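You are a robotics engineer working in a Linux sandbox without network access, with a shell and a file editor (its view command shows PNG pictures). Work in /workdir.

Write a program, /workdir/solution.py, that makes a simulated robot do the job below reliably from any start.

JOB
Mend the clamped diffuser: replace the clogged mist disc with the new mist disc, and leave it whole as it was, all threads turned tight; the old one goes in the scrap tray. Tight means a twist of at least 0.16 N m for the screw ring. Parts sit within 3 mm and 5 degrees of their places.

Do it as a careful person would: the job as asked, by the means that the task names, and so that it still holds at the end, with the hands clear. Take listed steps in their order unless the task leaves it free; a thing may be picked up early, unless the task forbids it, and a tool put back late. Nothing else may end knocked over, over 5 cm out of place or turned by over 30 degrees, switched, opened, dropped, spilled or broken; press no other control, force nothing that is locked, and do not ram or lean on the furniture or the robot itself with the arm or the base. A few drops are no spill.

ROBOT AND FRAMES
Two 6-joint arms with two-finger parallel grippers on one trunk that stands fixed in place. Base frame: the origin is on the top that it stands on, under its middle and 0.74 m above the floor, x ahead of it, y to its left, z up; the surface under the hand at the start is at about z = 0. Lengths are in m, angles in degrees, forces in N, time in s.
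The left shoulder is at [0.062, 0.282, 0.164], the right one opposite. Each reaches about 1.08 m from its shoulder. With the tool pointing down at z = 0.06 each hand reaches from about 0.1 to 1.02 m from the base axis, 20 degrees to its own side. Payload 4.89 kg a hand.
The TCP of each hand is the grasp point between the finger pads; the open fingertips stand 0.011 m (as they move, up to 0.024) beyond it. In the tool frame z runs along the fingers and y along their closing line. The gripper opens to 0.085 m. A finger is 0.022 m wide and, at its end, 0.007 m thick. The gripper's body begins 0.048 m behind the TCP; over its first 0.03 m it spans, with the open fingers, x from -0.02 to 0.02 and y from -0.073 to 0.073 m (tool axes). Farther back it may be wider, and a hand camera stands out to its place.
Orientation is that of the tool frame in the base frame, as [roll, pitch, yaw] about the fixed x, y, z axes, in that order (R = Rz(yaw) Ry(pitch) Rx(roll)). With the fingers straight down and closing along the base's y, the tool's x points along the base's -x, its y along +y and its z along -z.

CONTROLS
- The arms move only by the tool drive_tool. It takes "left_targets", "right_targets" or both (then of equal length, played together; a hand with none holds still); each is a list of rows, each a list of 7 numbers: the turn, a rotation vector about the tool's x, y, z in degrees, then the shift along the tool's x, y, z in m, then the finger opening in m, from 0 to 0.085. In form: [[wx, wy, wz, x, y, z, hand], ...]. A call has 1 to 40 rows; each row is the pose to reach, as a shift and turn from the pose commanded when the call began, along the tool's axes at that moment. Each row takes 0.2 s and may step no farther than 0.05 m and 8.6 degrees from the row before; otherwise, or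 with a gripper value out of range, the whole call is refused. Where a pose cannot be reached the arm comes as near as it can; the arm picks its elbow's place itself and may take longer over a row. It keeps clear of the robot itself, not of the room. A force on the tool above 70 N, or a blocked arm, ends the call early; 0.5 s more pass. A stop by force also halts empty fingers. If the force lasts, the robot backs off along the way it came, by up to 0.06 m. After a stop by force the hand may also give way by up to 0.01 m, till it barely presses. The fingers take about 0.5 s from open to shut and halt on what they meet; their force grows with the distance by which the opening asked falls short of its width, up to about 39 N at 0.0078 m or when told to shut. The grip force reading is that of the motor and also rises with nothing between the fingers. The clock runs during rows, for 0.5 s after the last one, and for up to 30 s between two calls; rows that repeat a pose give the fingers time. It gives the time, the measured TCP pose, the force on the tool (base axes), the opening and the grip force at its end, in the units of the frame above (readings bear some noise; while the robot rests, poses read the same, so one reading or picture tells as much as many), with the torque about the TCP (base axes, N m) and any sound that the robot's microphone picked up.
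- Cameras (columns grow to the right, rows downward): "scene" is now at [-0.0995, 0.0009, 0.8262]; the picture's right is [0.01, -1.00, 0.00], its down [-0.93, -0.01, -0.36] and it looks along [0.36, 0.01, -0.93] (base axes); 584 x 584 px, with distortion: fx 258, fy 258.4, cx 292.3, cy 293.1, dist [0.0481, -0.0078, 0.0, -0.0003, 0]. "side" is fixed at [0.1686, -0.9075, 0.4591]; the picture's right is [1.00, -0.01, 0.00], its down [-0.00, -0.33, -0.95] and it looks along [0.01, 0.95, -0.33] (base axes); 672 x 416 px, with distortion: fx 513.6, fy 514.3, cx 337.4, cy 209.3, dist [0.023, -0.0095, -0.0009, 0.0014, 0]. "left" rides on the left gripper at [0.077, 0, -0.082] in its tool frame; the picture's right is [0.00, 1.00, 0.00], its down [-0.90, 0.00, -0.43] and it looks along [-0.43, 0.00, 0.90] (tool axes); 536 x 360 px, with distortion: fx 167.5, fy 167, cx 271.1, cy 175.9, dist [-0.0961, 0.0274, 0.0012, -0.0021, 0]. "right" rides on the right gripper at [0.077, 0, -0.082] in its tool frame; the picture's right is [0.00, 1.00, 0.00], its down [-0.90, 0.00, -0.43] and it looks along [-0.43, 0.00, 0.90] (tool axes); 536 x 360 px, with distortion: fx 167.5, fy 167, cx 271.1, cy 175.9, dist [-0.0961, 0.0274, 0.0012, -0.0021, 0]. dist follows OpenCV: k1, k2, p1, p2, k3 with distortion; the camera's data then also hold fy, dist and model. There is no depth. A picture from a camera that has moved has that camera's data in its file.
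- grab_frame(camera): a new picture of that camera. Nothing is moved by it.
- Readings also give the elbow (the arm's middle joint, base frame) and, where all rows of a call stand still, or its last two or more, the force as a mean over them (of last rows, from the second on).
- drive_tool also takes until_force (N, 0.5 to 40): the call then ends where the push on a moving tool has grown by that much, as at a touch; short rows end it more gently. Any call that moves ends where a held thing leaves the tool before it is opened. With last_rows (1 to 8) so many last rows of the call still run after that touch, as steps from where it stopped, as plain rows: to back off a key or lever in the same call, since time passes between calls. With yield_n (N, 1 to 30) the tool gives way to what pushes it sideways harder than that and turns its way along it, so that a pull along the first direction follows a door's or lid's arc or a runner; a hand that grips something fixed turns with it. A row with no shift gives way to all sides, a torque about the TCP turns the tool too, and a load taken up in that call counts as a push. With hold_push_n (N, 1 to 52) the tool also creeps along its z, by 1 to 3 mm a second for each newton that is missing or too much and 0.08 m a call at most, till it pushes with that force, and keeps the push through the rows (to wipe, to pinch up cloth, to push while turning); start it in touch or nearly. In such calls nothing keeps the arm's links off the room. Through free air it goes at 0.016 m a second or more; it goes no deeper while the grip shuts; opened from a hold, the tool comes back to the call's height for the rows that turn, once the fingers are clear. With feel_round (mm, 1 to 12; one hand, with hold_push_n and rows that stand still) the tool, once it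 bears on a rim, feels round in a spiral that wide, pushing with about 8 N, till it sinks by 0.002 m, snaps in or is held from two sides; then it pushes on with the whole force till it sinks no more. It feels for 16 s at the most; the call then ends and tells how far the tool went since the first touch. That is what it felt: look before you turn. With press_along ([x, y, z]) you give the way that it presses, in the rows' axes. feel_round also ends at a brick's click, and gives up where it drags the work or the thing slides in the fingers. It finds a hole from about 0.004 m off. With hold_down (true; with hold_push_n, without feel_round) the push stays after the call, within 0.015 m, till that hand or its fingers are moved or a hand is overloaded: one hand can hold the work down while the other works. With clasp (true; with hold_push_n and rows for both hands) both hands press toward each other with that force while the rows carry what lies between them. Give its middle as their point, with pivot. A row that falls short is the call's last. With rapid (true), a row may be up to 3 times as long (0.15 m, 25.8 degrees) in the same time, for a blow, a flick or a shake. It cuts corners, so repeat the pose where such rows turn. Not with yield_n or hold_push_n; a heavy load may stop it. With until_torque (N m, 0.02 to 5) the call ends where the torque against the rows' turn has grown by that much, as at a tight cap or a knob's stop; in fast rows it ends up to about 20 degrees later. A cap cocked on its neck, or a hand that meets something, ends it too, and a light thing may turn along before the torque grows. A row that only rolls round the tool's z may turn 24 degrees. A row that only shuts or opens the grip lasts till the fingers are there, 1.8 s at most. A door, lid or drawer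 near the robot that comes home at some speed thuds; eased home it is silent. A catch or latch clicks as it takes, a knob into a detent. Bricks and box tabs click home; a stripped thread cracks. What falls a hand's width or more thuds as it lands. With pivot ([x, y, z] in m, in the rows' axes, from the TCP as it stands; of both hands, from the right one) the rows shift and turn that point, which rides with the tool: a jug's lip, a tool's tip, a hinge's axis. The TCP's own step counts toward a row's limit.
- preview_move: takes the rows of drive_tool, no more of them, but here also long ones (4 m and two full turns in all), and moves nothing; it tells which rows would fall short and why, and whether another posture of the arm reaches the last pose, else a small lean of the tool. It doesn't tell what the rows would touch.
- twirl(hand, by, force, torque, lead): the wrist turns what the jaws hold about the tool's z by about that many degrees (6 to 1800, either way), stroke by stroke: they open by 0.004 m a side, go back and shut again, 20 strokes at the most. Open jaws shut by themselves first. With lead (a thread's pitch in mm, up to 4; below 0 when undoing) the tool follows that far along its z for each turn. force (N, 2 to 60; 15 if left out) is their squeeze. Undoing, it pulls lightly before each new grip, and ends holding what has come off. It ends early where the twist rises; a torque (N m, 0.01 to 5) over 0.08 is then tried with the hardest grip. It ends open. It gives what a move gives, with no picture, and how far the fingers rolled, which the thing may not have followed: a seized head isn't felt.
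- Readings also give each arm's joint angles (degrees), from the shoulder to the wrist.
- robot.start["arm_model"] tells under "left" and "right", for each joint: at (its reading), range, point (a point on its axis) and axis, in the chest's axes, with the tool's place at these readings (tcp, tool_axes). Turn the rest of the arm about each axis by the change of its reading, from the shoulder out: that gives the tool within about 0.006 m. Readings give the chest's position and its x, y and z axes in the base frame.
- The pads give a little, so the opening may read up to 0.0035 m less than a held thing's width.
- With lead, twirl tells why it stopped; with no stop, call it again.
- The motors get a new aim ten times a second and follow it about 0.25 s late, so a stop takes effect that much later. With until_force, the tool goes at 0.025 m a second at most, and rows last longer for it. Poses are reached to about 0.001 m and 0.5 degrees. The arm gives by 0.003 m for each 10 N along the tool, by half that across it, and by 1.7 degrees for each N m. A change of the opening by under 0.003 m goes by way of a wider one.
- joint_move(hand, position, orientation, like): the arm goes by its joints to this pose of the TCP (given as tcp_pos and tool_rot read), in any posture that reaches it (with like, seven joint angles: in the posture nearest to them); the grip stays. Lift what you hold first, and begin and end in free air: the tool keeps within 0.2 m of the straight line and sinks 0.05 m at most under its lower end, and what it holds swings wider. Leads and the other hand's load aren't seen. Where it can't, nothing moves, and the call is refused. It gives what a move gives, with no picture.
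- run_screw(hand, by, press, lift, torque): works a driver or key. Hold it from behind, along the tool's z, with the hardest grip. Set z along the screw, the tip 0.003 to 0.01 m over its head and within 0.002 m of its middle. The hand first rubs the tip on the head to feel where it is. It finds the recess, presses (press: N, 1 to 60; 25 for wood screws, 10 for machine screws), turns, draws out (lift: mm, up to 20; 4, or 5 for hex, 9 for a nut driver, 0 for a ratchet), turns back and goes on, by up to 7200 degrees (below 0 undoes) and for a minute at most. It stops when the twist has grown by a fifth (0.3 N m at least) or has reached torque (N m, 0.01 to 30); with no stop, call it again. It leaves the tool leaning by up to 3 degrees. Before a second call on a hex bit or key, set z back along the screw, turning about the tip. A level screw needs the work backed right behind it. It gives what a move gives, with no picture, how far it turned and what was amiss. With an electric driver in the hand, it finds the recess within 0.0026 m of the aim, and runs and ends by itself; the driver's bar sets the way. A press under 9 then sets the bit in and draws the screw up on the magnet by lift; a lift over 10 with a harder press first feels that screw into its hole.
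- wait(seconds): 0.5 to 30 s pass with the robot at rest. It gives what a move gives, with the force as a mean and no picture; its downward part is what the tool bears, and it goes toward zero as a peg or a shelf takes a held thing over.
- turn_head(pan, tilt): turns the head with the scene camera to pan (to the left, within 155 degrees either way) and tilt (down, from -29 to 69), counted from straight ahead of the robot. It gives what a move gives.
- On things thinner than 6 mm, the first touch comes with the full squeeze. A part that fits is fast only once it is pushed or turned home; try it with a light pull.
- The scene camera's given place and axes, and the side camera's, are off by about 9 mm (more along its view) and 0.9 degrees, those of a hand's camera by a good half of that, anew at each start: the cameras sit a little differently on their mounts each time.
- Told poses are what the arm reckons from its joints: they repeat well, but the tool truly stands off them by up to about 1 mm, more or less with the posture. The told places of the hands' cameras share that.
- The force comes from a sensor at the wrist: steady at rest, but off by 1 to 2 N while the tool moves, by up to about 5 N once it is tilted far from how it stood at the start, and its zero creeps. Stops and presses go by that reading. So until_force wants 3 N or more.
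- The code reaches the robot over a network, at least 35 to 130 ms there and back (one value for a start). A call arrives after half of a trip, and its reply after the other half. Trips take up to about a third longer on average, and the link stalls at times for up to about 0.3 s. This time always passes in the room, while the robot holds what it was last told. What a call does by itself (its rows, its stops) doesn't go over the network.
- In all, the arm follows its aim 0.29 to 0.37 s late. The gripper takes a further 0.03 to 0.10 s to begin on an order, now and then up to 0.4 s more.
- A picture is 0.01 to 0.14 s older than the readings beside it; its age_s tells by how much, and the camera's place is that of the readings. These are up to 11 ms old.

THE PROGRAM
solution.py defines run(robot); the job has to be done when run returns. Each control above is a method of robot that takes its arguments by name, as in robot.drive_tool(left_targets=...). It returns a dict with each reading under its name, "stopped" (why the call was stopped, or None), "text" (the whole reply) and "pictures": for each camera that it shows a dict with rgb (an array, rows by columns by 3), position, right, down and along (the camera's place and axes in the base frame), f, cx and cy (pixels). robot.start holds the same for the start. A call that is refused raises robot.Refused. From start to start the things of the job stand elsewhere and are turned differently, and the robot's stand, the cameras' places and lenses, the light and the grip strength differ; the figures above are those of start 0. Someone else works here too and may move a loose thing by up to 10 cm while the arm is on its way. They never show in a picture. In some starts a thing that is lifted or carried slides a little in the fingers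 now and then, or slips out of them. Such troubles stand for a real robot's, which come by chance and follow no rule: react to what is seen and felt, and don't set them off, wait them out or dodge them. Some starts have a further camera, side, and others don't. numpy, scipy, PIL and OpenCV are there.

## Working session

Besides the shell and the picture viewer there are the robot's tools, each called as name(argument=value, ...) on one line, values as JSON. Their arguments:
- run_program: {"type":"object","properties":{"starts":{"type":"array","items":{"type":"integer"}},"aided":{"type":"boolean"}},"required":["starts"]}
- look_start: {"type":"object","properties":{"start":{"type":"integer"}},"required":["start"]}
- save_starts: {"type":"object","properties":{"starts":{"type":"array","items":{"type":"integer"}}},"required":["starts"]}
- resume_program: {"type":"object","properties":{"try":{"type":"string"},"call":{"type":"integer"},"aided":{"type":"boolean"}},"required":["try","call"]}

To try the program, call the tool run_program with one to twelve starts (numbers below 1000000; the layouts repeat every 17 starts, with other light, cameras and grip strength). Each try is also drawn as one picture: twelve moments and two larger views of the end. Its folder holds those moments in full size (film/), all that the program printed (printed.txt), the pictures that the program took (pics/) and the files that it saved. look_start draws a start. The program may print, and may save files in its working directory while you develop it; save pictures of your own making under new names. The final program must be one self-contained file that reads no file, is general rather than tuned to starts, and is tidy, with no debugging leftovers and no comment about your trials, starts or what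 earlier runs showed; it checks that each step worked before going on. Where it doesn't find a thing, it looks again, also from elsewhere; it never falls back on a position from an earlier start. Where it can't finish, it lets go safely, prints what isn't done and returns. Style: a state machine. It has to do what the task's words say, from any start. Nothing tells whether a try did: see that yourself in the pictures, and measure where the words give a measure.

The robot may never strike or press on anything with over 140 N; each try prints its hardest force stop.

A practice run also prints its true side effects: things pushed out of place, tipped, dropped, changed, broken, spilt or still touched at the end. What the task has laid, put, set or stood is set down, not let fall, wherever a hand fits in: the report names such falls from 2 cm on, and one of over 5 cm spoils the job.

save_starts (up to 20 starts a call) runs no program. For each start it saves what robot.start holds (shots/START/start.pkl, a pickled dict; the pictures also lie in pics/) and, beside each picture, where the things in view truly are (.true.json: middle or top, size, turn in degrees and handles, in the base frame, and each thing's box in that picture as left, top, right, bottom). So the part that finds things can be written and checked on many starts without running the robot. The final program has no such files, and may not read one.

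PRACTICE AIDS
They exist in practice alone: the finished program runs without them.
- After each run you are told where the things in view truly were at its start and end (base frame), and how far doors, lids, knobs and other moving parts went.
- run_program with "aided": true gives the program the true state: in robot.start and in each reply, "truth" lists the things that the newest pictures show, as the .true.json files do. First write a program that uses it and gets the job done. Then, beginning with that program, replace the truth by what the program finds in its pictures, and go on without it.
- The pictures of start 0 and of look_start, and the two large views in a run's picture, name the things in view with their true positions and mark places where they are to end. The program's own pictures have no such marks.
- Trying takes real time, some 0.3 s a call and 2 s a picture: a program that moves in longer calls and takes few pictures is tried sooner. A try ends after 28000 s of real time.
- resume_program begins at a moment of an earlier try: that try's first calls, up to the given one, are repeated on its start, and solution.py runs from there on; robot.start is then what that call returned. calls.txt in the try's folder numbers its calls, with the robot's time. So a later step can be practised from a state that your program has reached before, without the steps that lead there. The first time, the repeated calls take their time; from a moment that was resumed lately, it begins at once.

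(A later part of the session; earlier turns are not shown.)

```bash
cd /workdir/work; ls -la; cat build.sh; cat p0_head.py p1_parts.py p2_geom.py
```

```text
total 26244
drwxr-xr-x 3 agent agent    4096 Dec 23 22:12 .
drwxr-xr-x 8 agent agent    4096 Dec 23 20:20 ..
-rw-r--r-- 1 agent agent 2090292 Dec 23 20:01 a.png
-rw-r--r-- 1 agent agent 2602446 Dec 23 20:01 b.png
-rw-r--r-- 1 agent agent     302 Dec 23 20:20 build.sh
-rw-r--r-- 1 agent agent    5830 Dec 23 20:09 cal.pkl
-rw-r--r-- 1 agent agent    1518 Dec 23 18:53 cam.py
-rw-r--r-- 1 agent agent     969 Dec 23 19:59 col.py
-rw-r--r-- 1 agent agent    2204 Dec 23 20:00 col2.py
-rw-r--r-- 1 agent agent    3532 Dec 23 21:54 collect.py
-rw-r--r-- 1 agent agent     531 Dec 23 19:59 data.py
-rw-r--r-- 1 agent agent    4179 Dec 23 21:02 dev.py
-rw-r--r-- 1 agent agent   11717 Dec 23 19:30 dev_aided.py
-rw-r--r-- 1 agent agent    2994 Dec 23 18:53 devlib.py
-rw-r--r-- 1 agent agent    3043 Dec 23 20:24 dry.py
-rw-r--r-- 1 agent agent    1697 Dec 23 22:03 fall.py
-rw-r--r-- 1 agent agent    1119 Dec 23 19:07 fit0.py
-rw-r--r-- 1 agent agent    2545 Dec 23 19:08 fit1.py
-rw-r--r-- 1 agent agent    1277 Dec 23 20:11 inh.py
-rw-r--r-- 1 agent agent 1575314 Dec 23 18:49 leaf.png
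-rw-r--r-- 1 agent agent     350 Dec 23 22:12 lib.py
-rw-r--r-- 1 agent agent    1661 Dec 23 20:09 loc.py
-rw-r--r-- 1 agent agent 2016011 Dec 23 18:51 mast.png
-rw-r--r-- 1 agent agent    8923 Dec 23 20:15 old_geom.py
-rw-r--r-- 1 agent agent     726 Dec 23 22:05 p0_head.py
-rw-r--r-- 1 agent agent    3453 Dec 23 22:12 p1_parts.py
-rw-r--r-- 1 agent agent   15128 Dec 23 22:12 p2_geom.py
-rw-r--r-- 1 agent agent   16076 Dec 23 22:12 p3_vision.py
-rw-r--r-- 1 agent agent    4947 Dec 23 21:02 p4_hand.py
-rw-r--r-- 1 agent agent   20139 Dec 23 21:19 p5_job.py
-rw-r--r-- 1 agent agent     718 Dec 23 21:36 probe1.py
-rw-r--r-- 1 agent agent    1203 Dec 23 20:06 prof.py
-rw-r--r-- 1 agent agent    1650 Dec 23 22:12 rec.py
-rw-r--r-- 1 agent agent    1822 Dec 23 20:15 rm.py
-rw-r--r-- 1 agent agent    1186 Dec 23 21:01 rmap.py
-rw-r--r-- 1 agent agent 2827682 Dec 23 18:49 scenes0.png
-rw-r--r-- 1 agent agent 2863879 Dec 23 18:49 scenes1.png
-rw-r--r-- 1 agent agent 2460973 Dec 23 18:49 scenes2.png
-rw-r--r-- 1 agent agent 3932107 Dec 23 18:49 sides0.png
-rw-r--r-- 1 agent agent 3390150 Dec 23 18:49 sides1.png
-rw-r--r-- 1 agent agent     475 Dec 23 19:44 slides.py
-rw-r--r-- 1 agent agent     749 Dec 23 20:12 sv.py
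-rw-r--r-- 1 agent agent 1689813 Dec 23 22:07 v.png
drwxr-xr-x 2 agent agent    4096 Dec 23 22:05 v015
-rw-r--r-- 1 agent agent 1187525 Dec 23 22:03 v2.png
-rw-r--r-- 1 agent agent    1562 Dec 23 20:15 vt.py
-rw-r--r-- 1 agent agent    1076 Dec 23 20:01 zoom.py
cd /workdir/work
if [ "$1" = final ]; then cat p0_head.py p1_parts.py p2_geom.py p3_vision.py p4_hand.py p5_job.py > ../solution.py; else cat p0_head.py p1_parts.py p2_geom.py p3_vision.py p4_hand.py p5_job.py dev.py $1 > ../solution.py; fi
python3 -m py_compile ../solution.py && wc -l ../solution.py
"""Mends the clamped diffuser: the clogged mist disc is replaced with the new one.

A state machine leads through the job.  All things are found with the hand
cameras, which are calibrated on the diffuser itself.  A hand's pose is
(x, y, z, yaw, lean): the tool points down, is turned by yaw and, where room
is short, leans about its closing line.  Lengths are in m, angles in degrees.
"""
from collections import Counter
from contextlib import suppress
from dataclasses import dataclass, replace
from functools import cache, cached_property

import cv2
import numpy as np
from scipy import ndimage
from scipy.optimize import least_squares
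from scipy.spatial.distance import cdist
from scipy.spatial.transform import Rotation


# --------------------------------------------------------------------- parts

@dataclass(frozen=True)
class Circle:
    """A round edge, and how far to both sides of its nearest point it is seen from above and from below."""
    radius: float
    height: float
    above: float = 180.0
    below: float = 0.0

    def points(self):
        """Rows of radius, height, angle from the eye, whether seen from above and from below, whether straight."""
        arc = max(self.above, self.below)
        angles = np.linspace(-arc, arc, int(arc / 180 * (24 + 1000 * self.radius)))
        return [(self.radius, self.height, a, abs(a) < self.above, abs(a) < self.below, False) for a in angles]


@dataclass(frozen=True)
class Wall:
    """The two straight edges of a cylinder."""
    radius: float
    low: float
    high: float

    def points(self):
        heights = np.arange(self.low + 0.002, self.high - 0.001, 0.003)
        return [(self.radius, height, angle, True, True, True) for angle in (-80, 80) for height in heights]


@dataclass(frozen=True)
class Part:
    """A round part.  Heights count from its foot; seat is the foot's height in the diffuser.

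    It is held at its waist, with the TCP at the height grasp.  Of its edges,
    the circles are enough to know it by while it stands upright.
    """
    name: str
    colour: str
    radius: float
    height: float
    seat: float
    waist: float
    grasp: float
    circles: tuple
    other_edges: tuple

    @property
    def edges(self):
        return self.circles + self.other_edges

    @cached_property
    def profile(self):
        """The radii of its circles and their heights above the waist."""
        return np.array([(edge.radius, edge.height - self.waist) for edge in self.edges if isinstance(edge, Circle)]).T

    @property
    def span(self):
        """How far it reaches from its waist in any direction."""
        return np.hypot(*self.profile).max()

    def depth(self, axes):
        """How far it reaches down from its waist when its top points along axes."""
        radii, heights = self.profile
        return (radii * np.linalg.norm(axes[..., :2], axis=-1, keepdims=True) - heights * axes[..., 2:]).max(-1)


CHIMNEY = Part("chimney", "white", radius=0.030, height=0.064, seat=0.076, waist=0.016, grasp=0.031,
               circles=(Circle(0.0096, 0.064), Circle(0.0127, 0.064, 180, 70), Circle(0.0295, 0.0315, 130, 70)),
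               other_edges=(Circle(0.0295, 0.0, 70, 180), Circle(0.0265, 0.0, 0, 180),
                            Wall(0.0295, 0.0, 0.0315), Wall(0.0127, 0.046, 0.064)))
RING = Part("screw ring", "grey", radius=0.023, height=0.022, seat=0.079, waist=0.011, grasp=0.0285,
            circles=(Circle(0.0087, 0.022), Circle(0.0219, 0.022, 180, 60), Circle(0.0222, 0.0, 60, 180)),
            other_edges=(Circle(0.018, 0.0, 0, 180), Wall(0.0225, 0.0, 0.022)))
OLD_DISC = Part("clogged disc", "brown", radius=0.012, height=0.018, seat=0.080, waist=0.009, grasp=0.0335,
                circles=(Circle(0.0119, 0.018, 180, 70), Circle(0.0112, 0.0, 70, 180)),
                other_edges=(Wall(0.0117, 0.0, 0.018),))
NEW_DISC = replace(OLD_DISC, name="new disc", colour="blue", circles=(Circle(0.0086, 0.018), *OLD_DISC.circles))
BODY_RADIUS, NECK_TOP = 0.042, 0.087
BODY = (Circle(BODY_RADIUS, 0.0833), Circle(0.0325, 0.0833))
THREAD_PITCH_MM, THREAD_LENGTH = 2, 0.006
TIGHT = 0.28
TRAY_RADIUS, TRAY_FLOOR, TRAY_RIM = 0.064, 0.004, 0.025


# ------------------------------------------------------------ robot and room

UP, LEVEL = np.eye(3)[2], np.eye(3)[:2]
SIGN = {"left": 1, "right": -1}
OTHER = {"left": "right", "right": "left"}
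ARM_BASE = {side: np.array([0.06, 0.42 * sign]) for side, sign in SIGN.items()}
SHOULDER_Z, UPPER_ARM, FOREARM = 0.164, 0.425, 0.392
TOOL_OFFSET, WRIST_LENGTH, TOOL_LENGTH = 0.134, 0.1, 0.242
NEAREST, LONGEST_SPAN = 0.258, 0.79
WIDE_OPEN = 0.085
TALLEST, HIGH_Z = 0.29, 0.4
AMPLE, SELF_GUARD = 0.025, 0.012
UPPER_BALLS, LOWER_BALLS, HAND_BALLS = slice(12), slice(12, None), slice(34, None)
CAMERA_BALLS, BULKY_BALLS = slice(40, 42), slice(12, 42)
LEAN_UP, LEAN_DOWN = 50, -40


def level(degrees):
    angle = np.radians(degrees)
    return np.stack([np.cos(angle), np.sin(angle), 0 * angle], axis=-1)


def unit(vectors):
    return vectors / (np.linalg.norm(vectors, axis=-1, keepdims=True) + 1e-12)


def tool_frame(poses):
    """The tool's axes as columns, for one pose or many."""
    poses = np.asarray(poses, float)
    return Rotation.from_euler("ZY", poses[..., 3:] + [0, 180], degrees=True).as_matrix()


def heading(side, points):
    """The way an arm faces when its last joint is over a point."""
    offset = np.asarray(points)[..., :2] - ARM_BASE[side]
    distance = np.maximum(np.linalg.norm(offset, axis=-1), TOOL_OFFSET)
    return np.degrees(np.arctan2(offset[..., 1], offset[..., 0]) + SIGN[side] * np.arcsin(TOOL_OFFSET / distance))


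def upright(side, point, wrist=0.0):
    """The pose at a point with the tool straight down, turned by wrist against the arm."""
    return np.r_[point, heading(side, point) + wrist, 0.0]


def resting_pose(side, outward):
    """A pose high above the table, with the arm turned away from the middle."""
    facing = SIGN[side] * outward
    offset = 0.45 * level(facing) + TOOL_OFFSET * level(facing - SIGN[side] * 90)
    return np.r_[ARM_BASE[side] + offset[:2], HIGH_Z, facing, 0.0]


def shifted(pose, shift):
    return pose + np.r_[shift, 0.0, 0.0]


def wrapped(degrees):
    return (degrees + 180) % 360 - 180


@dataclass(frozen=True)
class Place:
    """How a part rests: as if stood at foot and then tipped about its waist by tilt, towards yaw if that is given."""
    foot: np.ndarray
    tilt: float = 0.0
    yaw: float = None

    @classmethod
    def of(cls, part, waist, axis):
        foot, tilt = waist - part.waist * UP, np.degrees(np.arccos(axis[2]))
        if abs(tilt - 90) > 83:
            return cls(foot, 180.0 * (tilt > 90))
        return cls(foot, tilt, np.degrees(np.arctan2(axis[1], axis[0])))

    @property
    def axis(self):
        return -tool_frame([0, 0, 0, self.yaw or 0, self.tilt])[:, 2]

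    @property
    def on_table(self):
        return self.foot[2] < 0.06

    def skew(self, yaw, lean):
        """The angle between the part and a hand that takes it."""
        opposite = self.yaw is not None and abs(wrapped(yaw - self.yaw)) > 90
        return wrapped((-self.tilt if opposite else self.tilt) - lean)


def grasp_pose(part, place, yaw, lean=0.0):
    """The pose that holds a part; askew, the fingers reach past its axis and keep off the end that it stands on."""
    skew = np.radians(place.skew(yaw, lean))
    waist = (part.grasp - part.waist) * UP + 0.004 * abs(np.sin(skew)) * np.array([np.sin(2 * skew), 0, np.cos(2 * skew)])
    return np.r_[place.foot + part.waist * UP - tool_frame([0, 0, 0, yaw, lean]) @ waist, yaw, lean]


def best_rest(skew):
    """The tilt nearest to upright at which a part held at skew can be set down, and the hand's lean for it."""
    return next((tilt, wrapped(tilt - skew)) for tilt in (0, 90, -90, 180)
                if LEAN_DOWN - 3 <= wrapped(tilt - skew) <= LEAN_UP + 3)


def hover_pose(part, grasp):
    """The pose, back along the fingers from a grasp, from which the part is looked at."""
    return shifted(grasp, (part.grasp - part.height - 0.045) * tool_frame(grasp)[:, 2])


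def subdivide(side, corners, step):
    """Poses on arcs round the arm's base from corner to corner, the first corner left out."""
    poses = []
    for a, b in zip(corners, corners[1:]):
        ends = [complex(*(pose[:2] - ARM_BASE[side])) for pose in (a, b)]
        radii, angles = np.abs(ends), np.angle(ends)
        length = np.linalg.norm([radii.max() * np.ptp(angles), np.ptp(radii), b[2] - a[2]])
        count = int(np.ceil(max(length / step, np.linalg.norm(b[3:] - a[3:]) / 8.0) - 1e-6))
        for t in np.linspace(0, 1, count + 1)[1:]:
            offset = (radii @ [1 - t, t]) * np.exp(1j * (angles @ [1 - t, t]))
            poses.append(np.r_[ARM_BASE[side] + [offset.real, offset.imag], a[2:] + t * (b[2:] - a[2:])])
    return np.array(poses or corners[-1:])


def arm_balls(side, poses, opening, load=None):
    """Balls that cover an arm and its load: centres (poses, balls, 3), radii, and which poses it can take."""
    poses = np.atleast_2d(poses)
    tcp = poses[:, :3]
    x, y, z = np.moveaxis(tool_frame(poses), -1, 0)
    last_joint = tcp - TOOL_LENGTH * z
    facing = heading(side, last_joint)
    ahead, inward = level(facing), level(facing - 90 * SIGN[side])
    onward = SIGN[side] * np.cross(inward, z)
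    onward /= np.linalg.norm(onward, axis=1, keepdims=True)
    shoulder = np.r_[ARM_BASE[side], SHOULDER_Z] + 0 * tcp
    wrist = last_joint - WRIST_LENGTH * onward - TOOL_OFFSET * inward
    out, rise = ((wrist - shoulder) * ahead).sum(1), wrist[:, 2] - SHOULDER_Z
    span = np.hypot(out, rise)
    slant = np.arctan2(out, rise) - np.arccos(np.clip(
        (UPPER_ARM ** 2 + span ** 2 - FOREARM ** 2) / (2 * UPPER_ARM * span), -1, 1))
    elbow = shoulder + UPPER_ARM * (np.sin(slant)[:, None] * ahead + np.cos(slant)[:, None] * UP)
    links = [
        (shoulder + 0.06 * inward, shoulder + 0.155 * inward, 0.066, 3),
        (shoulder + 0.138 * inward, elbow + 0.138 * inward, 0.056, 9),
        (elbow + 0.155 * inward, elbow, 0.064, 4),
        (elbow, wrist, 0.044, 9),
        (wrist - 0.015 * inward, wrist + TOOL_OFFSET * inward, 0.045, 5),
        (wrist + TOOL_OFFSET * inward - 0.02 * onward, last_joint, 0.045, 4),
        (tcp - 0.26 * z, tcp - 0.085 * z, 0.042, 6),
    ]
    balls = [(a + t * (b - a), radius) for a, b, radius, count in links for t in np.linspace(0, 1, count)]
    balls += [(tcp + 0.085 * x - 0.098 * z, 0.026), (tcp - 0.034 * x - 0.075 * z, 0.026)]
    tip = 0.024 - 0.013 * (opening / WIDE_OPEN) ** 3
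    for way in (-y, y):
        finger = tcp + way * opening / 2
        balls += [(finger + 0.002 * way + (tip - 0.011) * z, 0.011),
                  (finger + 0.006 * way - 0.008 * z, 0.012),
                  (finger + 0.010 * way - 0.030 * z, 0.016),
                  (tcp + (0.034 + opening / 4) * way - 0.062 * z, 0.02)]
    if load:
        balls.append((tcp + (load.grasp - 0.7 * load.radius) * z, 1.2 * load.radius))
    distance = np.linalg.norm(last_joint[:, :2] - ARM_BASE[side], axis=1)
    possible = ((distance >= NEAREST) & (span <= LONGEST_SPAN) & (np.abs(facing) < 160)
                & (np.abs(poses[:, 3] - facing) < 162))
    return np.stack([centre for centre, _ in balls], axis=1), np.array([r for _, r in balls]), possible


def post_distance(points, x, y, radius, top):
    """Signed distance from an upright cylinder that stands on the table."""
    aside = np.hypot(points[..., 0] - x, points[..., 1] - y) - radius
    above = points[..., 2] - top
    return np.hypot(np.maximum(aside, 0), np.maximum(above, 0)) + np.minimum(np.maximum(aside, above), 0)


def mast_distance(points):
    """Distance from the robot's camera mast: its foot, its bracket, its pole and its head."""
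    foot = post_distance(points, 0.0, 0.0, 0.05, 0.08)
    beyond = np.abs(points - [-0.02, 0.0, 0.1]) - [0.096, 0.029, 0.017]
    bracket = np.linalg.norm(np.maximum(beyond, 0), axis=-1) + np.minimum(beyond.max(-1), 0)
    root, way = np.array([-0.003, 0.0, 0.115]), np.array([-0.218, 0.0, 0.976])
    along = np.clip((points - root) @ way, 0, 0.7)
    pole = np.linalg.norm(points - root - along[..., None] * way, axis=-1) - 0.021
    head = np.linalg.norm(points - [-0.15, 0.0, 0.8], axis=-1) - 0.12
    return np.minimum.reduce([foot, bracket, pole, head])


class Room:
    """What stands in the arms' way: the robot, the job's things (posts) and other clutter."""

    CELL = 0.01
    CORNER = np.array([-0.5, -0.8, 0.0])
    SHAPE = (120, 160, 34)

    def __init__(self):
        self.points = self.CORNER + self.CELL * np.moveaxis(np.indices(self.SHAPE), 0, -1)
        self.empty = np.zeros(self.SHAPE, bool)
        self.covered = np.zeros(self.SHAPE[:2], bool)
        self.posts = {}
        self.arms = {}
        self.clutter = np.ones(self.SHAPE)
        self.bare = np.zeros(self.SHAPE[:2])
        self.mapped = np.zeros(self.SHAPE[:2], bool)

    def carve(self, view):
        """Notes what a new view shows: all is empty through which it sees the table."""
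        table = ndimage.binary_erosion(view.table).astype(np.float32)
        ground = self.points[:, :, 0]
        self.empty[~self.empty] = sample(table, view.project(self.points[~self.empty])) > 0.5
        self.covered |= (sample(1 - table, view.project(ground)) > 0.5) & ~view.hidden_by_arms(ground)

    def map_clutter(self):
        """Takes for clutter what covers the table and is neither the robot nor a known thing."""
        bare = self.empty[:, :, 0]
        patches, _ = ndimage.label(ndimage.binary_opening(bare, iterations=2))
        seen = (patches == 1 + np.argmax(np.bincount(patches.ravel(), minlength=2)[1:])).astype(np.uint8)
        top = cv2.fillConvexPoly(seen, cv2.convexHull(cv2.findNonZero(seen)), 1) > 0
        posts = [(0.0, 0.0, 0.05, 1.0), *[(*base, 0.08, 1.0) for base in ARM_BASE.values()], *self.posts.values()]
        known = np.minimum.reduce([post_distance(self.points[:, :, 0], *post) for post in posts]) < 0.035
        footprint = ndimage.binary_opening(top & self.covered & ~bare & ~known, iterations=2)
        heights = np.minimum(np.cumprod(~self.empty, axis=2).sum(2) * self.CELL, TALLEST) * footprint
        heights = ndimage.maximum_filter(heights, size=7) * ~known
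        filled = (self.points[..., 2] < heights[..., None] - 1e-6) & ~self.empty
        if filled.any():
            self.clutter = self.CELL * (ndimage.distance_transform_edt(~filled) - 0.5)
        self.bare = self.CELL * ndimage.distance_transform_edt(bare)
        self.mapped = top & ndimage.binary_fill_holes(ndimage.binary_dilation(seen, iterations=3) | known)

    def sightings(self, views, part):
        """The points on the table and on the diffuser where the views show a part's colour, the likeliest first."""
        ground = self.points[:, :, 0]
        raised = post_distance(ground, *self.posts["body"]) < 0
        floors = ground + np.where(raised, OLD_DISC.seat, 0.0)[..., None] * UP
        points = floors + (part.depth(UP) + 0.005) * UP
        free = self.mapped & (self.distance(points, ignore=("tray", "clamp")) > 0)
        points, votes, voters = points[free], np.zeros(free.shape), np.ones(free.shape)
        for view in views:
            way = points + unit(view.position - points) * np.arange(0.03, 0.3, 0.02)[:, None, None]
            blocked = (self.distance(way, ignore=("tray", "clamp")) < 0) & (way[..., 2] < view.position[2])
            alike = sample(view.likeness(part), view.project(points), outside=np.nan)
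            seen = ~np.isnan(alike) & ~blocked.any(0) & ~view.hidden_by_arms(points)
            votes[free] += np.where(seen, alike, 0)
            voters[free] += seen
        scores = ndimage.gaussian_filter(votes / voters, 0.45 * part.radius / self.CELL) * np.where(raised, 0.5, 1)
        peaks = free & (scores > 0.05) & (scores == ndimage.maximum_filter(scores, size=7))
        return floors[peaks][np.argsort(-scores[peaks])]

    def distance(self, points, ignore=()):
        """Distance of points from all that stands on the table."""
        cells = np.moveaxis((points - self.CORNER) / self.CELL, -1, 0)
        found = [mast_distance(points), ndimage.map_coordinates(self.clutter, cells, order=1, cval=1.0)]
        found += [post_distance(points, *post) for name, post in self.posts.items() if name not in ignore]
        return np.minimum.reduce(found)

    def clearance(self, side, poses, opening, load=None, ignore=(), other_pose=None):
        """For each pose, the gap between the arm and the nearest obstacle."""
        other = OTHER[side]
        centres, radii, possible = arm_balls(side, poses, opening, load)
        theirs, their_radii, _ = arm_balls(other, self.arms[other] if other_pose is None else other_pose, WIDE_OPEN)
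        to_arm = np.minimum.reduce([
            (cdist(centres.reshape(-1, 3), theirs[0]) - their_radii).min(1).reshape(centres.shape[:2]),
            post_distance(centres, *ARM_BASE[other], 0.076, 0.1),
            post_distance(centres, *ARM_BASE[other], 0.064, 0.24)]) - radii
        hand, upper = centres[:, HAND_BALLS], centres[:, UPPER_BALLS]
        to_self = np.minimum((np.linalg.norm(hand[:, :, None] - upper[:, None], axis=-1) - radii[UPPER_BALLS]).min(2),
                             post_distance(hand, *ARM_BASE[side], 0.076, 0.1)) - radii[HAND_BALLS]
        to_things = self.distance(centres[:, LOWER_BALLS], ignore) - radii[LOWER_BALLS]
        to_table = centres[:, BULKY_BALLS, 2] - radii[BULKY_BALLS]
        gaps = np.c_[to_things, to_table, to_arm - SELF_GUARD, to_self - SELF_GUARD].min(1)
        return np.where(possible, gaps, -1.0)

    def route(self, side, start, goal, opening, load=None):
        """The corners of a low, short and clear way from start to goal (up, across, down), or None."""
        ends = sorted([start[2], goal[2]])
        heights = [ends[1], *[z for z in (0.11, 0.14, 0.17, 0.21, 0.27, 0.33, HIGH_Z) if z > ends[0]], ends[0]]
        at_ends = self.clearance(side, [start, goal], opening, load).min()
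        needed, wanted = np.clip(at_ends - 0.003, -0.05, 0.004), np.clip(at_ends, 0.012, AMPLE)
        detours = [np.array([x, y]) for x in (0.14, 0.22, 0.30, 0.40) for y in np.arange(-0.3, 0.31, 0.1)]
        best_cost, best = np.inf, None
        for via in [None] + detours:
            for z in heights:
                corners = [start, *[np.r_[end[:2], max(z, end[2]), end[3:]] for end in (start, goal)], goal]
                if via is not None:
                    before, after = np.linalg.norm(via - start[:2]), np.linalg.norm(via - goal[:2])
                    corners.insert(2, np.r_[via, z, (after * start[3:] + before * goal[3:]) / (before + after + 1e-9)])
                legs = np.diff(np.array(corners)[:, :3], axis=0)
                cost = np.linalg.norm(legs[:, :2], axis=1).sum() + np.abs(legs[:, 2]).sum() + 0.02 * (via is not None)
                if cost >= best_cost - 0.002:
                    continue
                gaps = self.clearance(side, subdivide(side, corners, 0.015), opening, load)
                cost += 0.5 * (np.maximum(1 - gaps / wanted, 0) ** 2).sum()
                if cost < best_cost and gaps.min() > needed:
                    best_cost, best = cost, corners[1:]
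        return best
```

```bash
cd /workdir/work; cat p3_vision.py
```

```text
# -------------------------------------------------------------------- vision

def sample(image, pixels, outside=0.0):
    """An image's values at pixels (..., 2), interpolated."""
    flat = np.clip(pixels, -9, 9999).reshape(-1, 2).astype(np.float32)
    grid = np.resize(flat, (len(flat) // 1024 + 1, 1024, 2))
    values = cv2.remap(image, grid, None, cv2.INTER_LINEAR, borderValue=(outside,) * 4)
    return values.reshape(-1, *image.shape[2:])[:len(flat)].reshape(*pixels.shape[:-1], *image.shape[2:])


def across_to(ways):
    """Directions in a picture, turned by a right angle."""
    return ways[..., ::-1] * [-1, 1]


@cache
def edge_points(edges):
    """The columns of the points of all edges."""
    return np.array([point for edge in edges for point in edge.points()]).T


class Camera:
    """What is learnt about a hand's camera: its colour cast and the error of its mount."""

    def __init__(self):
        self.table_colour = None
        self.mount = np.zeros(6)

    def learn_table(self, views):
        """Takes the commonest colour on the ground before the robot for the table's."""
        ground = np.stack(np.meshgrid(np.arange(-0.05, 0.3, 0.005), np.arange(-0.35, 0.35, 0.005), [0.0]), -1)
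        colours = np.concatenate([sample(cv2.GaussianBlur(view.rgb, (0, 0), 1), view.project(ground)).reshape(-1, 3)
                                  for view in views])
        colours = colours[colours[:, 1] > 45] + 6
        self.table_colour = np.median(colours / colours[:, 1:2], axis=0)


class View:
    """One picture of a hand's camera, with colours told against the table's colour."""

    def __init__(self, picture, camera, arms):
        self.camera, self.arms = camera, dict(arms)
        self.rgb = picture["rgb"].astype(np.float32)
        self.told_position = np.array(picture["position"], float)
        self.told_axes = Rotation.from_matrix([picture[axis] for axis in ("right", "down", "along")]).as_matrix()
        self.focal = np.array([picture["f"], picture.get("fy", picture["f"])])
        self.centre = np.array([picture["cx"], picture["cy"]])
        self.distortion = np.array(picture.get("dist", np.zeros(5)), float)
        self.blurred = {}

    @property
    def position(self):
        return self.told_position + self.camera.mount[:3] @ self.told_axes

    @property
    def axes(self):
        return Rotation.from_rotvec(self.camera.mount[3:]).as_matrix() @ self.told_axes

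    def project(self, points):
        """Pixels of points (..., 3); points out of sight get pixels far outside."""
        local = (points - self.position) @ self.axes.T
        depth = np.maximum(local[..., 2], 1e-3)
        x, y = local[..., 0] / depth, local[..., 1] / depth
        k1, k2, p1, p2, k3 = self.distortion
        r2 = np.minimum(x * x + y * y, 4.0)
        radial = 1 + r2 * (k1 + r2 * (k2 + r2 * k3))
        bent = np.stack([x * radial + 2 * p1 * x * y + p2 * (r2 + 2 * x * x),
                         y * radial + 2 * p2 * x * y + p1 * (r2 + 2 * y * y)], axis=-1)
        return np.where((r2 < 4.0)[..., None], bent * self.focal + self.centre, -99.0)

    def at_height(self, pixels, z):
        """The points (x, y) at height z that pixels show."""
        lens = np.array([[self.focal[0], 0, self.centre[0]], [0, self.focal[1], self.centre[1]], [0, 0, 1]])
        plain = cv2.undistortPoints(pixels.reshape(-1, 1, 2).astype(float), lens, self.distortion)[:, 0]
        rays = np.c_[plain, np.ones(len(plain))] @ self.axes
        return self.position[:2] + rays[:, :2] * (self.position[2] - z) / np.maximum(-rays[:, 2:], 1e-3)

    def hidden_by_arms(self, points):
        """Which of the points (..., 3) have an arm in their line of sight."""
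        rays, hidden = unit(points - self.position), False
        for side, pose in self.arms.items():
            centres, radii, _ = arm_balls(side, pose, WIDE_OPEN)
            base = [[*ARM_BASE[side], z] for z in (0.02, 0.1, 0.17)]
            centres = np.r_[np.delete(centres[0], CAMERA_BALLS, axis=0), base] - self.position
            radii = np.r_[np.delete(radii, CAMERA_BALLS), [0.076] * 3] + 0.015
            along = np.maximum(rays @ centres.T, 0)
            hidden |= ((centres ** 2).sum(1) - along ** 2 < radii ** 2).any(-1)
        return hidden

    @cached_property
    def balanced(self):
        gain = self.camera.table_colour.mean() / self.camera.table_colour
        return cv2.GaussianBlur(self.rgb * gain.astype(np.float32), (0, 0), 0.7)

    @cached_property
    def tint(self):
        """Brightness, and how much redder and bluer than the table each pixel is."""
        smooth = cv2.GaussianBlur(self.balanced, (0, 0), 0.7)
        red, green, blue = np.log(np.moveaxis(smooth, -1, 0) + 6)
        return smooth.mean(-1), red - green, blue - green

    @cached_property
    def table(self):
        light, red, blue = self.tint
        return (np.abs(red + blue + 0.08) < 0.17) & (np.abs(red - blue) < 0.1) & (light > 42)

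    def coloured(self, colour):
        """The pixels that have a colour."""
        light, red, blue = self.tint
        usual = np.median(light[self.table]) if self.table.any() else 128
        plain = (np.abs(red - blue) < 0.12) & (red + blue > 0.14)
        return {"white": plain & (light > 1.2 * usual),
                "grey": plain & (light < 1.1 * usual) & (light > 0.25 * usual),
                "blue": (blue - red > 0.17) & (light > 25),
                "brown": (red - blue > 0.35) & (blue < -0.15) & (light > 25),
                "red": (red > 0.55) & (blue > -0.15)}[colour]

    def likeness(self, part):
        """An image that is 1 where the part's colour is seen and -1 where the table is."""
        return cv2.GaussianBlur(self.coloured(part.colour).astype(np.float32) - self.table, (0, 0), 1.0)

    def patches(self, colour, radius, height):
        """Where patches of a colour and size lie on the table: rows of (x, y, weight)."""
        mask = cv2.morphologyEx(self.coloured(colour).astype(np.uint8), cv2.MORPH_CLOSE, np.ones((3, 3), np.uint8))
        angles = np.radians(np.arange(0, 360, 10))
        around = np.c_[np.cos(angles), np.sin(angles)] * (1.7 * radius + 0.35 * height + 0.008)
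        table, found = self.table.astype(np.float32), []
        for contour in cv2.findContours(mask, cv2.RETR_EXTERNAL, cv2.CHAIN_APPROX_SIMPLE)[0]:
            hull = cv2.convexHull(contour)
            if cv2.contourArea(hull) < 12:
                continue
            patch = cv2.moments(self.at_height(hull, height).astype(np.float32) * 1000)
            size = np.sqrt(patch["m00"] / np.pi) / 1000 / radius
            if 0.6 < size < 1.7:
                middle = np.array([patch["m10"], patch["m01"]]) / patch["m00"] / 1000
                alone = sample(table, self.project((middle + around) @ LEVEL)).mean()
                if alone > 0.3:
                    found.append([*middle, alone * min(size, 1.0) ** 2])
        return np.reshape(found, (-1, 3))

    def colours(self, blur):
        """Brightness and two colour differences: the channels in which edges are sought."""
        if blur not in self.blurred:
            mix = np.array([[1 / 3, 1 / 3, 1 / 3], [0.8, 0.0, -0.8], [0.6, -1.2, 0.6]], np.float32)
            self.blurred[blur] = ndimage.gaussian_filter(self.balanced @ mix.T, (blur, blur, 0))
        return self.blurred[blur]

    def outline(self, edges, feet, axes):
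        """Pixels, normals and weights along the edges of a thing, for one or many feet and axes."""
        radii, heights, angles, above, below, straight = edge_points(edges)
        feet, axes = np.broadcast_arrays(feet, axes)
        sight = self.position - feet
        aside = unit(np.cross(axes, sight))
        frames = np.stack([np.cross(aside, axes), aside, axes], axis=-2)
        points = feet[..., None, :] + (radii[:, None] * level(angles) + heights[:, None] * UP) @ frames
        tangents = np.where(straight[:, None], UP, level(angles + 90)) @ frames
        pixels = self.project(points)
        along = self.project(points + 1e-4 * tangents) - pixels
        lengths = np.linalg.norm(along, axis=-1) + 1e-9
        shown = np.where((sight * axes).sum(-1, keepdims=True) > heights, above, below)
        return pixels, across_to(along) / lengths[..., None], shown * lengths / lengths.max(-1, keepdims=True)

    def contrast(self, pixels, ways, blur=0):
        """How much the colour changes across pixels in the given directions."""
        colours, step = self.colours(blur), (0.75 + blur) * ways
        return np.linalg.norm(sample(colours, pixels + step) - sample(colours, pixels - step), axis=-1)

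    def support(self, pixels, normals, blur=0):
        """How well the picture's edges agree with each point of an outline."""
        across, along = (self.contrast(pixels, ways, blur) for ways in (normals, across_to(normals)))
        return np.sqrt(across + 2) - np.sqrt(along + 2)

    def nearest_edges(self, pixels, normals, reach):
        """The edge points within reach (pixels) of an outline, and how clear each is (0 to 1)."""
        steps = np.arange(-reach, reach + 0.01, 0.25)
        trail = pixels[:, None] + normals[:, None] * steps[:, None]
        contrast = ndimage.gaussian_filter(self.contrast(trail, normals[:, None]), (0.6, 1.2), mode="nearest")
        rows, best = np.arange(len(pixels)), contrast.argmax(1)
        peak = np.clip(best, 1, len(steps) - 2)
        before, top, after = (contrast[rows, peak + k] for k in (-1, 0, 1))
        shift = steps[peak] + 0.125 * np.clip((before - after) / (before - 2 * top + after - 1e-9), -2, 2)
        found = pixels + normals * shift[:, None]
        return found, (best == peak) * np.clip((top - self.contrast(found, across_to(normals))) / 12, 0, 1)

    def agreement(self, edges, foot, axis=UP):
        """The share of a thing's outline that lies on clear edges."""
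        pixels, normals, weights = self.outline(edges, foot, axis)
        found, clear = self.nearest_edges(pixels, normals, 1.25)
        return np.average((np.linalg.norm(found - pixels, axis=1) < 0.7) * np.minimum(2 * clear, 1), weights=weights)

    def faces_right(self, waist, axis):
        """Above zero if the end of the new disc that is in sight fits its axis: only its top is not blue."""
        facing = unit(self.position - waist) @ axis
        middle = waist + np.sign(facing) * NEW_DISC.waist * axis
        blue = sample(self.coloured(NEW_DISC.colour).astype(np.float32), self.project(middle), outside=0.5)
        return facing ** 3 * (1 - 2 * blue) * self.agreement(OLD_DISC.edges, waist - NEW_DISC.waist * axis, axis)


def fit_edges(views, edges, place_of, spread, reaches=(2.0, 1.5, 1.25)):
    """Numbers, near zero within spread, for which a thing's foot and axis, place_of(numbers), suit the pictures."""
    def outlines(numbers):
        place = place_of(numbers)
        return [view.outline(edges, *place) for view in views]

    def misfit(numbers):
        return np.concatenate([((points - pixels) * normals).sum(1)
                               for points, (pixels, normals, _) in zip(found, outlines(numbers))])

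    spread = np.array(spread, float)
    numbers = np.zeros(len(spread))
    for reach in reaches:
        drawn = outlines(numbers)
        found, clear = zip(*[view.nearest_edges(*outline[:2], reach) for view, outline in zip(views, drawn)])
        weights = np.concatenate(clear) * np.concatenate([shown for _, _, shown in drawn])
        numbers = least_squares(lambda x: np.r_[misfit(x) * weights, x / spread], numbers,
                                loss="soft_l1", f_scale=0.3, x_scale=spread).x
    return numbers


def locate(views, edges, foot, ways, extents, axis=UP):
    """The foot of a thing, sought from foot within extents along ways, and how well it fits."""
    ways = np.array(ways, float)
    step = 0.006 * min(np.linalg.norm(view.position - foot - edges[0].height * axis) for view in views)
    offsets = np.stack(np.meshgrid(*[step * np.arange(-(e // step), e // step + 1) for e in extents]), -1)
    feet = foot + offsets.reshape(-1, len(ways)) @ ways
    scores = 0
    for view in views:
        pixels, normals, weights = view.outline(edges, feet, axis)
        scores += np.average(view.support(pixels, normals), weights=weights, axis=-1)
    best = feet[np.argmax(scores)]
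    foot = best + fit_edges(views, edges, lambda x: (best + x @ ways, axis), extents) @ ways
    return foot, np.mean([view.agreement(edges, foot, axis) for view in views])


def recognise(views, part, floor):
    """Finds a part that rests anyhow near a point of its floor: its place, and how well it fits the best view.

    A swarm of guesses draws together round its best members while the pictures get sharper.
    """
    random = np.random.default_rng(0)
    likeness = [view.likeness(part) for view in views]
    waists = floor + random.uniform(-1, 1, (3000, 3)) * (part.radius + 0.008) + part.span * UP
    axes = np.tile(UP, (len(waists), 1))
    for blur, scatter, renewed in ((3, 3.0, 0.75), (2, 2.5, 0.4), (1, 2.0, 0.4), (1, 1.5, 0.4), (1, 1.0, 0.4),
                                   (0, 1.0, 0.4), (0, 0.7, 0.2), (0, 0.5, 0.0), (0, 0.0, 0.0)):
        anew = random.random((len(axes), 1)) < renewed
        axes = unit(axes * random.choice([1, 1, -1], anew.shape) + 9 * anew * random.normal(size=axes.shape))
        lowest = waists[:, 2] - part.depth(axes) - floor[2]
        waists[:, 2] += np.clip(lowest, -0.001 - 0.05 * floor[2], 0.005 + 0.05 * floor[2]) - lowest
        scores = 0
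        for view, alike in zip(views, likeness):
            pixels, normals, weights = view.outline(part.edges, waists - part.waist * axes, axes)
            scores += (weights * (view.support(pixels, normals, blur) - 0.8) + 0.4 * blur * sample(alike, pixels)).sum(1)
        parents = np.argsort(-scores)[random.exponential(15 * scatter, 1200).astype(int)]
        waists = waists[parents] + random.normal(size=(len(parents), 3)) * 0.0007 * scatter
        axes = unit(axes[parents] + random.normal(size=(len(parents), 3)) * 0.05 * scatter)

    def place_of(numbers):
        axis = unit(axes[0] + numbers[3:])
        return waists[0] + numbers[:3] - part.waist * axis, axis

    edges = OLD_DISC.edges if part is NEW_DISC else part.edges
    foot, axis = place_of(fit_edges(views, edges, place_of, [0.002] * 3 + [0.1] * 3))
    waist, quality = foot + part.waist * axis, max(view.agreement(edges, foot, axis) for view in views)
    if (part is OLD_DISC and axis[2] < 0
            or part is NEW_DISC and sum(view.faces_right(waist, axis) for view in views) < 0):
        axis = -axis
    return Place.of(part, waist, axis), quality


def calibrate(views, guess):
    """Learns a camera's mount from views all round the diffuser; gives its foot and the fit."""
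    camera = views[0].camera
    camera.mount = np.zeros(6)
    seen = [locate([view], BODY, guess, [*LEVEL, 3 * view.axes[2]], (0.018, 0.018, 0.006))[0] for view in views]
    system = np.concatenate([np.c_[LEVEL.T, -view.axes.T] for view in views])
    first = least_squares(lambda x: system @ x - np.ravel(seen), np.r_[guess[:2], 0, 0, 0],
                          loss="soft_l1", f_scale=0.001, x_scale=0.001).x

    def place_of(numbers):
        camera.mount = np.r_[first[2:], 0, 0, 0] + numbers[2:]
        return (first[:2] + numbers[:2]) @ LEVEL, UP

    foot, _ = place_of(fit_edges(views, BODY, place_of, [0.005] * 5 + [0.008] * 3, (3.0, 2.0, 1.5, 1.25, 1.25)))
    return foot, np.mean([view.agreement(BODY, foot) for view in views])


def likely_places(views, colour, radius, height):
    """The places where the views show a thing, the best attested first."""
    left = np.concatenate([view.patches(colour, radius, height) for view in views])
    places = []
    while len(left):
        near = cdist(left[:, :2], left[:, :2]) < 0.025 + 0.4 * radius
        group = near[np.argmax(near @ left[:, 2])]
        if left[group, 2].sum() > 0.45:
            places.append(np.average(left[group, :2], axis=0, weights=left[group, 2] ** 2) @ LEVEL)
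        left = left[~group]
    return places
```

```bash
cd /workdir/work; cat p4_hand.py; cat dev.py
```

```text
# --------------------------------------------------------------------- hands

SQUEEZE, SLACK = 0.0075, 0.018
TOUCH = 6.0
SEEN, GLIMPSED = 0.48, 0.33


class Trouble(Exception):
    """A step did not work."""


class Hand:
    """One arm with its gripper and camera; every move starts from the measured pose."""

    def __init__(self, robot, side, room):
        self.robot, self.side, self.room = robot, side, room
        self.camera = Camera()
        self.opening = WIDE_OPEN
        self.outward = None
        self.diffuser = None
        self.load = None
        self.hold = None
        self.unreached = []
        self.note(robot.start)

    def note(self, reply):
        """Takes over a reply's readings and notices if the load has gone."""
        self.stopped = reply.get("stopped") or ""
        self.position = np.array(reply[f"{self.side}_tcp_pos"], float)
        self.frame = Rotation.from_euler("xyz", reply[f"{self.side}_tool_rot"], degrees=True).as_matrix()
        self.width = reply[f"{self.side}_opening"]
        joints = reply[f"{self.side}_joint angles"]
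        yaw = np.degrees(np.arctan2(-self.frame[0, 1], self.frame[1, 1]))
        yaw += 360 * round((SIGN[self.side] * (joints[6] - joints[0]) - yaw) / 360)
        self.pose = np.r_[self.position, yaw, np.degrees(np.arcsin(self.frame[2, 0]))]
        self.room.arms[self.side] = self.pose
        if self.load and not self.grips(self.load):
            lost, self.load = self.load, None
            raise Trouble(f"the {lost.name} slipped out of the fingers")

    def grips(self, part):
        return abs(self.width - 2 * part.radius) < 0.004

    @property
    def load_foot(self):
        return self.position + self.frame @ self.hold

    def drive(self, rows, **options):
        rows = [[*map(float, row), float(self.opening)] for row in rows]
        self.note(self.robot.drive_tool(**{f"{self.side}_targets": rows}, **options))

    def grip(self, opening):
        if opening != self.opening:
            self.opening = opening
            self.drive(np.zeros((1, 6)))

    def follow(self, corners, step=0.035, **options):
        """Moves through the corners and comes to rest; tells whether it got there."""
        poses = subdivide(self.side, [self.pose, *corners], step)
        while len(poses):
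            within = np.cumprod(np.abs(poses[:38, 3] - self.pose[3]) < 160).sum()
            piece, poses = poses[:within], poses[within:]
            turns = Rotation.from_matrix(self.frame.T @ tool_frame(piece)).as_rotvec(degrees=True)
            rows = np.c_[turns, (piece[:, :3] - self.position) @ self.frame]
            self.drive([*rows, rows[-1], rows[-1]], **options)
            if self.stopped or np.linalg.norm(piece[-1, :3] - self.position) > 0.008:
                return False
        return True

    def travel(self, goal):
        corners = self.room.route(self.side, self.pose, goal, max(self.opening, self.width), self.load)
        self.outward = None
        if corners is None or not self.follow(corners, 0.035 if self.load else 0.044):
            self.unreached.append(goal)
            raise Trouble(f"the {self.side} arm found no way through")

    def rise(self, z):
        if self.position[2] < z - 0.002:
            self.follow([shifted(self.pose, (z - self.position[2]) * UP)], 0.015)

    def rest(self, outward):
        if self.outward != outward:
            self.travel(resting_pose(self.side, outward))
            self.outward = outward

    def lower(self, depth):
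        """Goes down by at most depth until it surely bears on something; tells whether it does."""
        goal = shifted(self.pose, -depth * UP)
        for _ in range(4):
            before = self.position[2]
            if self.follow([goal], 0.002, until_force=TOUCH):
                return False
            if before - self.position[2] < 0.0008:
                break
        return True

    def twirl(self, degrees, **options):
        """Turns the ring along its thread until the twirl has a reason to stop."""
        self.note(self.robot.twirl(hand=self.side, by=degrees, force=25,
                                   lead=int(np.sign(degrees)) * THREAD_PITCH_MM, **options))
        self.opening = min(self.width, WIDE_OPEN)

    def look(self):
        return View(self.robot.grab_frame(camera=self.side)["pictures"][self.side], self.camera)

    def see(self, part, foot, extent, least=SEEN):
        """Where a part stands, within extent of foot, or None."""
        found, quality = locate([self.look()], part.circles, foot, LEVEL, (extent, extent))
        return found if quality > least else None

    def watch_load(self):
        """Measures how the load has slid in the fingers."""
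        ways = [UP, self.frame[:, 1]]
        found, quality = locate([self.look()], self.load.circles, self.load_foot, ways, (0.009, 0.002))
        if quality > GLIMPSED:
            self.hold = (found - self.position) @ self.frame


# ==== dev hooks
import pickle, time, sys, traceback, builtins
np.set_printoptions(suppress=True, linewidth=200, precision=4)
_LOG = open('log.txt', 'w'); _S = {'clock': 0, 'n': 0, 'truth': {}}
def log(*a): builtins.print('%5.0f' % _S['clock'], *a, file=_LOG, flush=True)
def print(*a):
    log('PRINT', *a)
    if a != _S.get('last'): builtins.print(*[str(x)[:130] for x in a])
    _S['last'] = a
def _r(x):
    if isinstance(x, Part): return x.name
    if isinstance(x, np.ndarray): return str(x.round(4))
    if isinstance(x, (tuple, list)): return '(' + ', '.join(_r(y) for y in x[:6]) + ')'
    if isinstance(x, float): return '%.4f' % x
    if isinstance(x, (View, Circle)): return '.'
    return getattr(x, '__name__', None) or str(x)
def _wrap(owner, name, args=True):
    f = getattr(owner, name)
    def g(self, *a, **k):
        t = time.process_time()
        try: r = f(self, *a, **k)
        except Trouble as e: log(name, _r(a), 'TROUBLE', e); raise
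        log(name, getattr(self, 'side', ''), _r(a) if args else '', '->', _r(r), 'cpu%.1f' % (time.process_time() - t)); return r
    g.__doc__ = f.__doc__; g.__name__ = name; setattr(owner, name, g)
for _n in ('inspect', 'choose_grasp', 'free_spot', 'search', 'find_things', 'remove_chimney', 'remove_ring', 'scrap_old_disc', 'insert_new_disc', 'set_on_ring', 'tighten_ring', 'replace_chimney'):
    if hasattr(Job, _n): _wrap(Job, _n)
_note = Hand.note
def _note2(self, reply):
    _S['clock'] = reply.get('clock', 0); self.reply = reply
    snd = [l for l in reply.get('text', '').split('\n') if 'sound' in l.lower() or 'feel' in l.lower() or 'felt' in l.lower()]
    if reply.get('stopped') or snd: log('   stop', self.side, reply.get(f'{self.side}_tcp_pos'), reply.get(f'{self.side}_ft_force'), reply.get(f'{self.side}_opening'), (reply.get('stopped') or '').replace('the force on the tool changed by as much as was asked','touch').split('; the comm')[0][:150], reply.get('fingers rolled', ''), str(snd)[:300] if snd else '')
    _note(self, reply)
Hand.note = _note2
_follow = Hand.follow
def _follow2(self, corners, step=0.035, **k):
    r = _follow(self, corners, step, **k); e = self.pose - corners[-1]
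    if not r and not self.stopped or (r and np.linalg.norm(e[:3]) > 0.005): log('   follow', self.side, r, corners[-1], 'err', e, [l[:250] for l in self.reply['text'].split('\n') if 'short' in l or 'reach' in l])
    return r
Hand.follow = _follow2
_look = Hand.look
def _look2(self):
    r = self.robot.grab_frame(camera=self.side); _S['n'] += 1; tag = sys._getframe(1).f_code.co_name
    pickle.dump({'pic': r['pictures'][self.side], 'side': self.side, 'truth': r.get('truth', []), 'arms': dict(self.room.arms), 'mount': self.camera.mount.copy(), 'table': self.camera.table_colour, 'load': self.load and self.load.name, 'hold': self.hold, 'pose': self.pose, 'diffuser': self.diffuser}, open('%03d_%s.pkl' % (_S['n'], tag), 'wb'))
    for t in r.get('truth', []):
        if 'centre' in t and t['name'] in ('mist disc', 'clogged mist disc', 'screw ring', 'diffuser chimney', 'scrap tray'):
            v = (t['centre'], t.get('tilt')); o = _S['truth'].get(t['name'])
            if o is None or np.linalg.norm(np.subtract(o[0], v[0])) > 0.0005: log('      truth', _S['n'], t['name'], v)
            _S['truth'][t['name']] = v
    return View(r['pictures'][self.side], self.camera)
Hand.look = _look2
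_locate = locate
def locate(views, circles, foot, ways, extents):
    r = _locate(views, circles, foot, ways, extents)
    if sys._getframe(1).f_code.co_name != '<listcomp>' and len(extents) < 3 or len(views) > 1: log('   locate', _S['n'], sys._getframe(1).f_code.co_name, r[0], 'd', ((r[0] - foot) * 1000).round(1), 'q%.2f' % r[1])
    return r
_cal = calibrate
def calibrate(views, guess):
    r = _cal(views, guess); log('   calib', r[0], 'q%.2f' % r[1], (views[0].camera.mount * 1000).round(1)); return r
def run(robot):
    job = Job(robot)
    try: job.run()
    except Exception: log(traceback.format_exc()); builtins.print(traceback.format_exc()[-300:])
    pickle.dump({'clutter': job.room.clutter.astype(np.float16), 'bare': job.room.bare, 'posts': job.room.posts}, open('room.pk', 'wb'))
```

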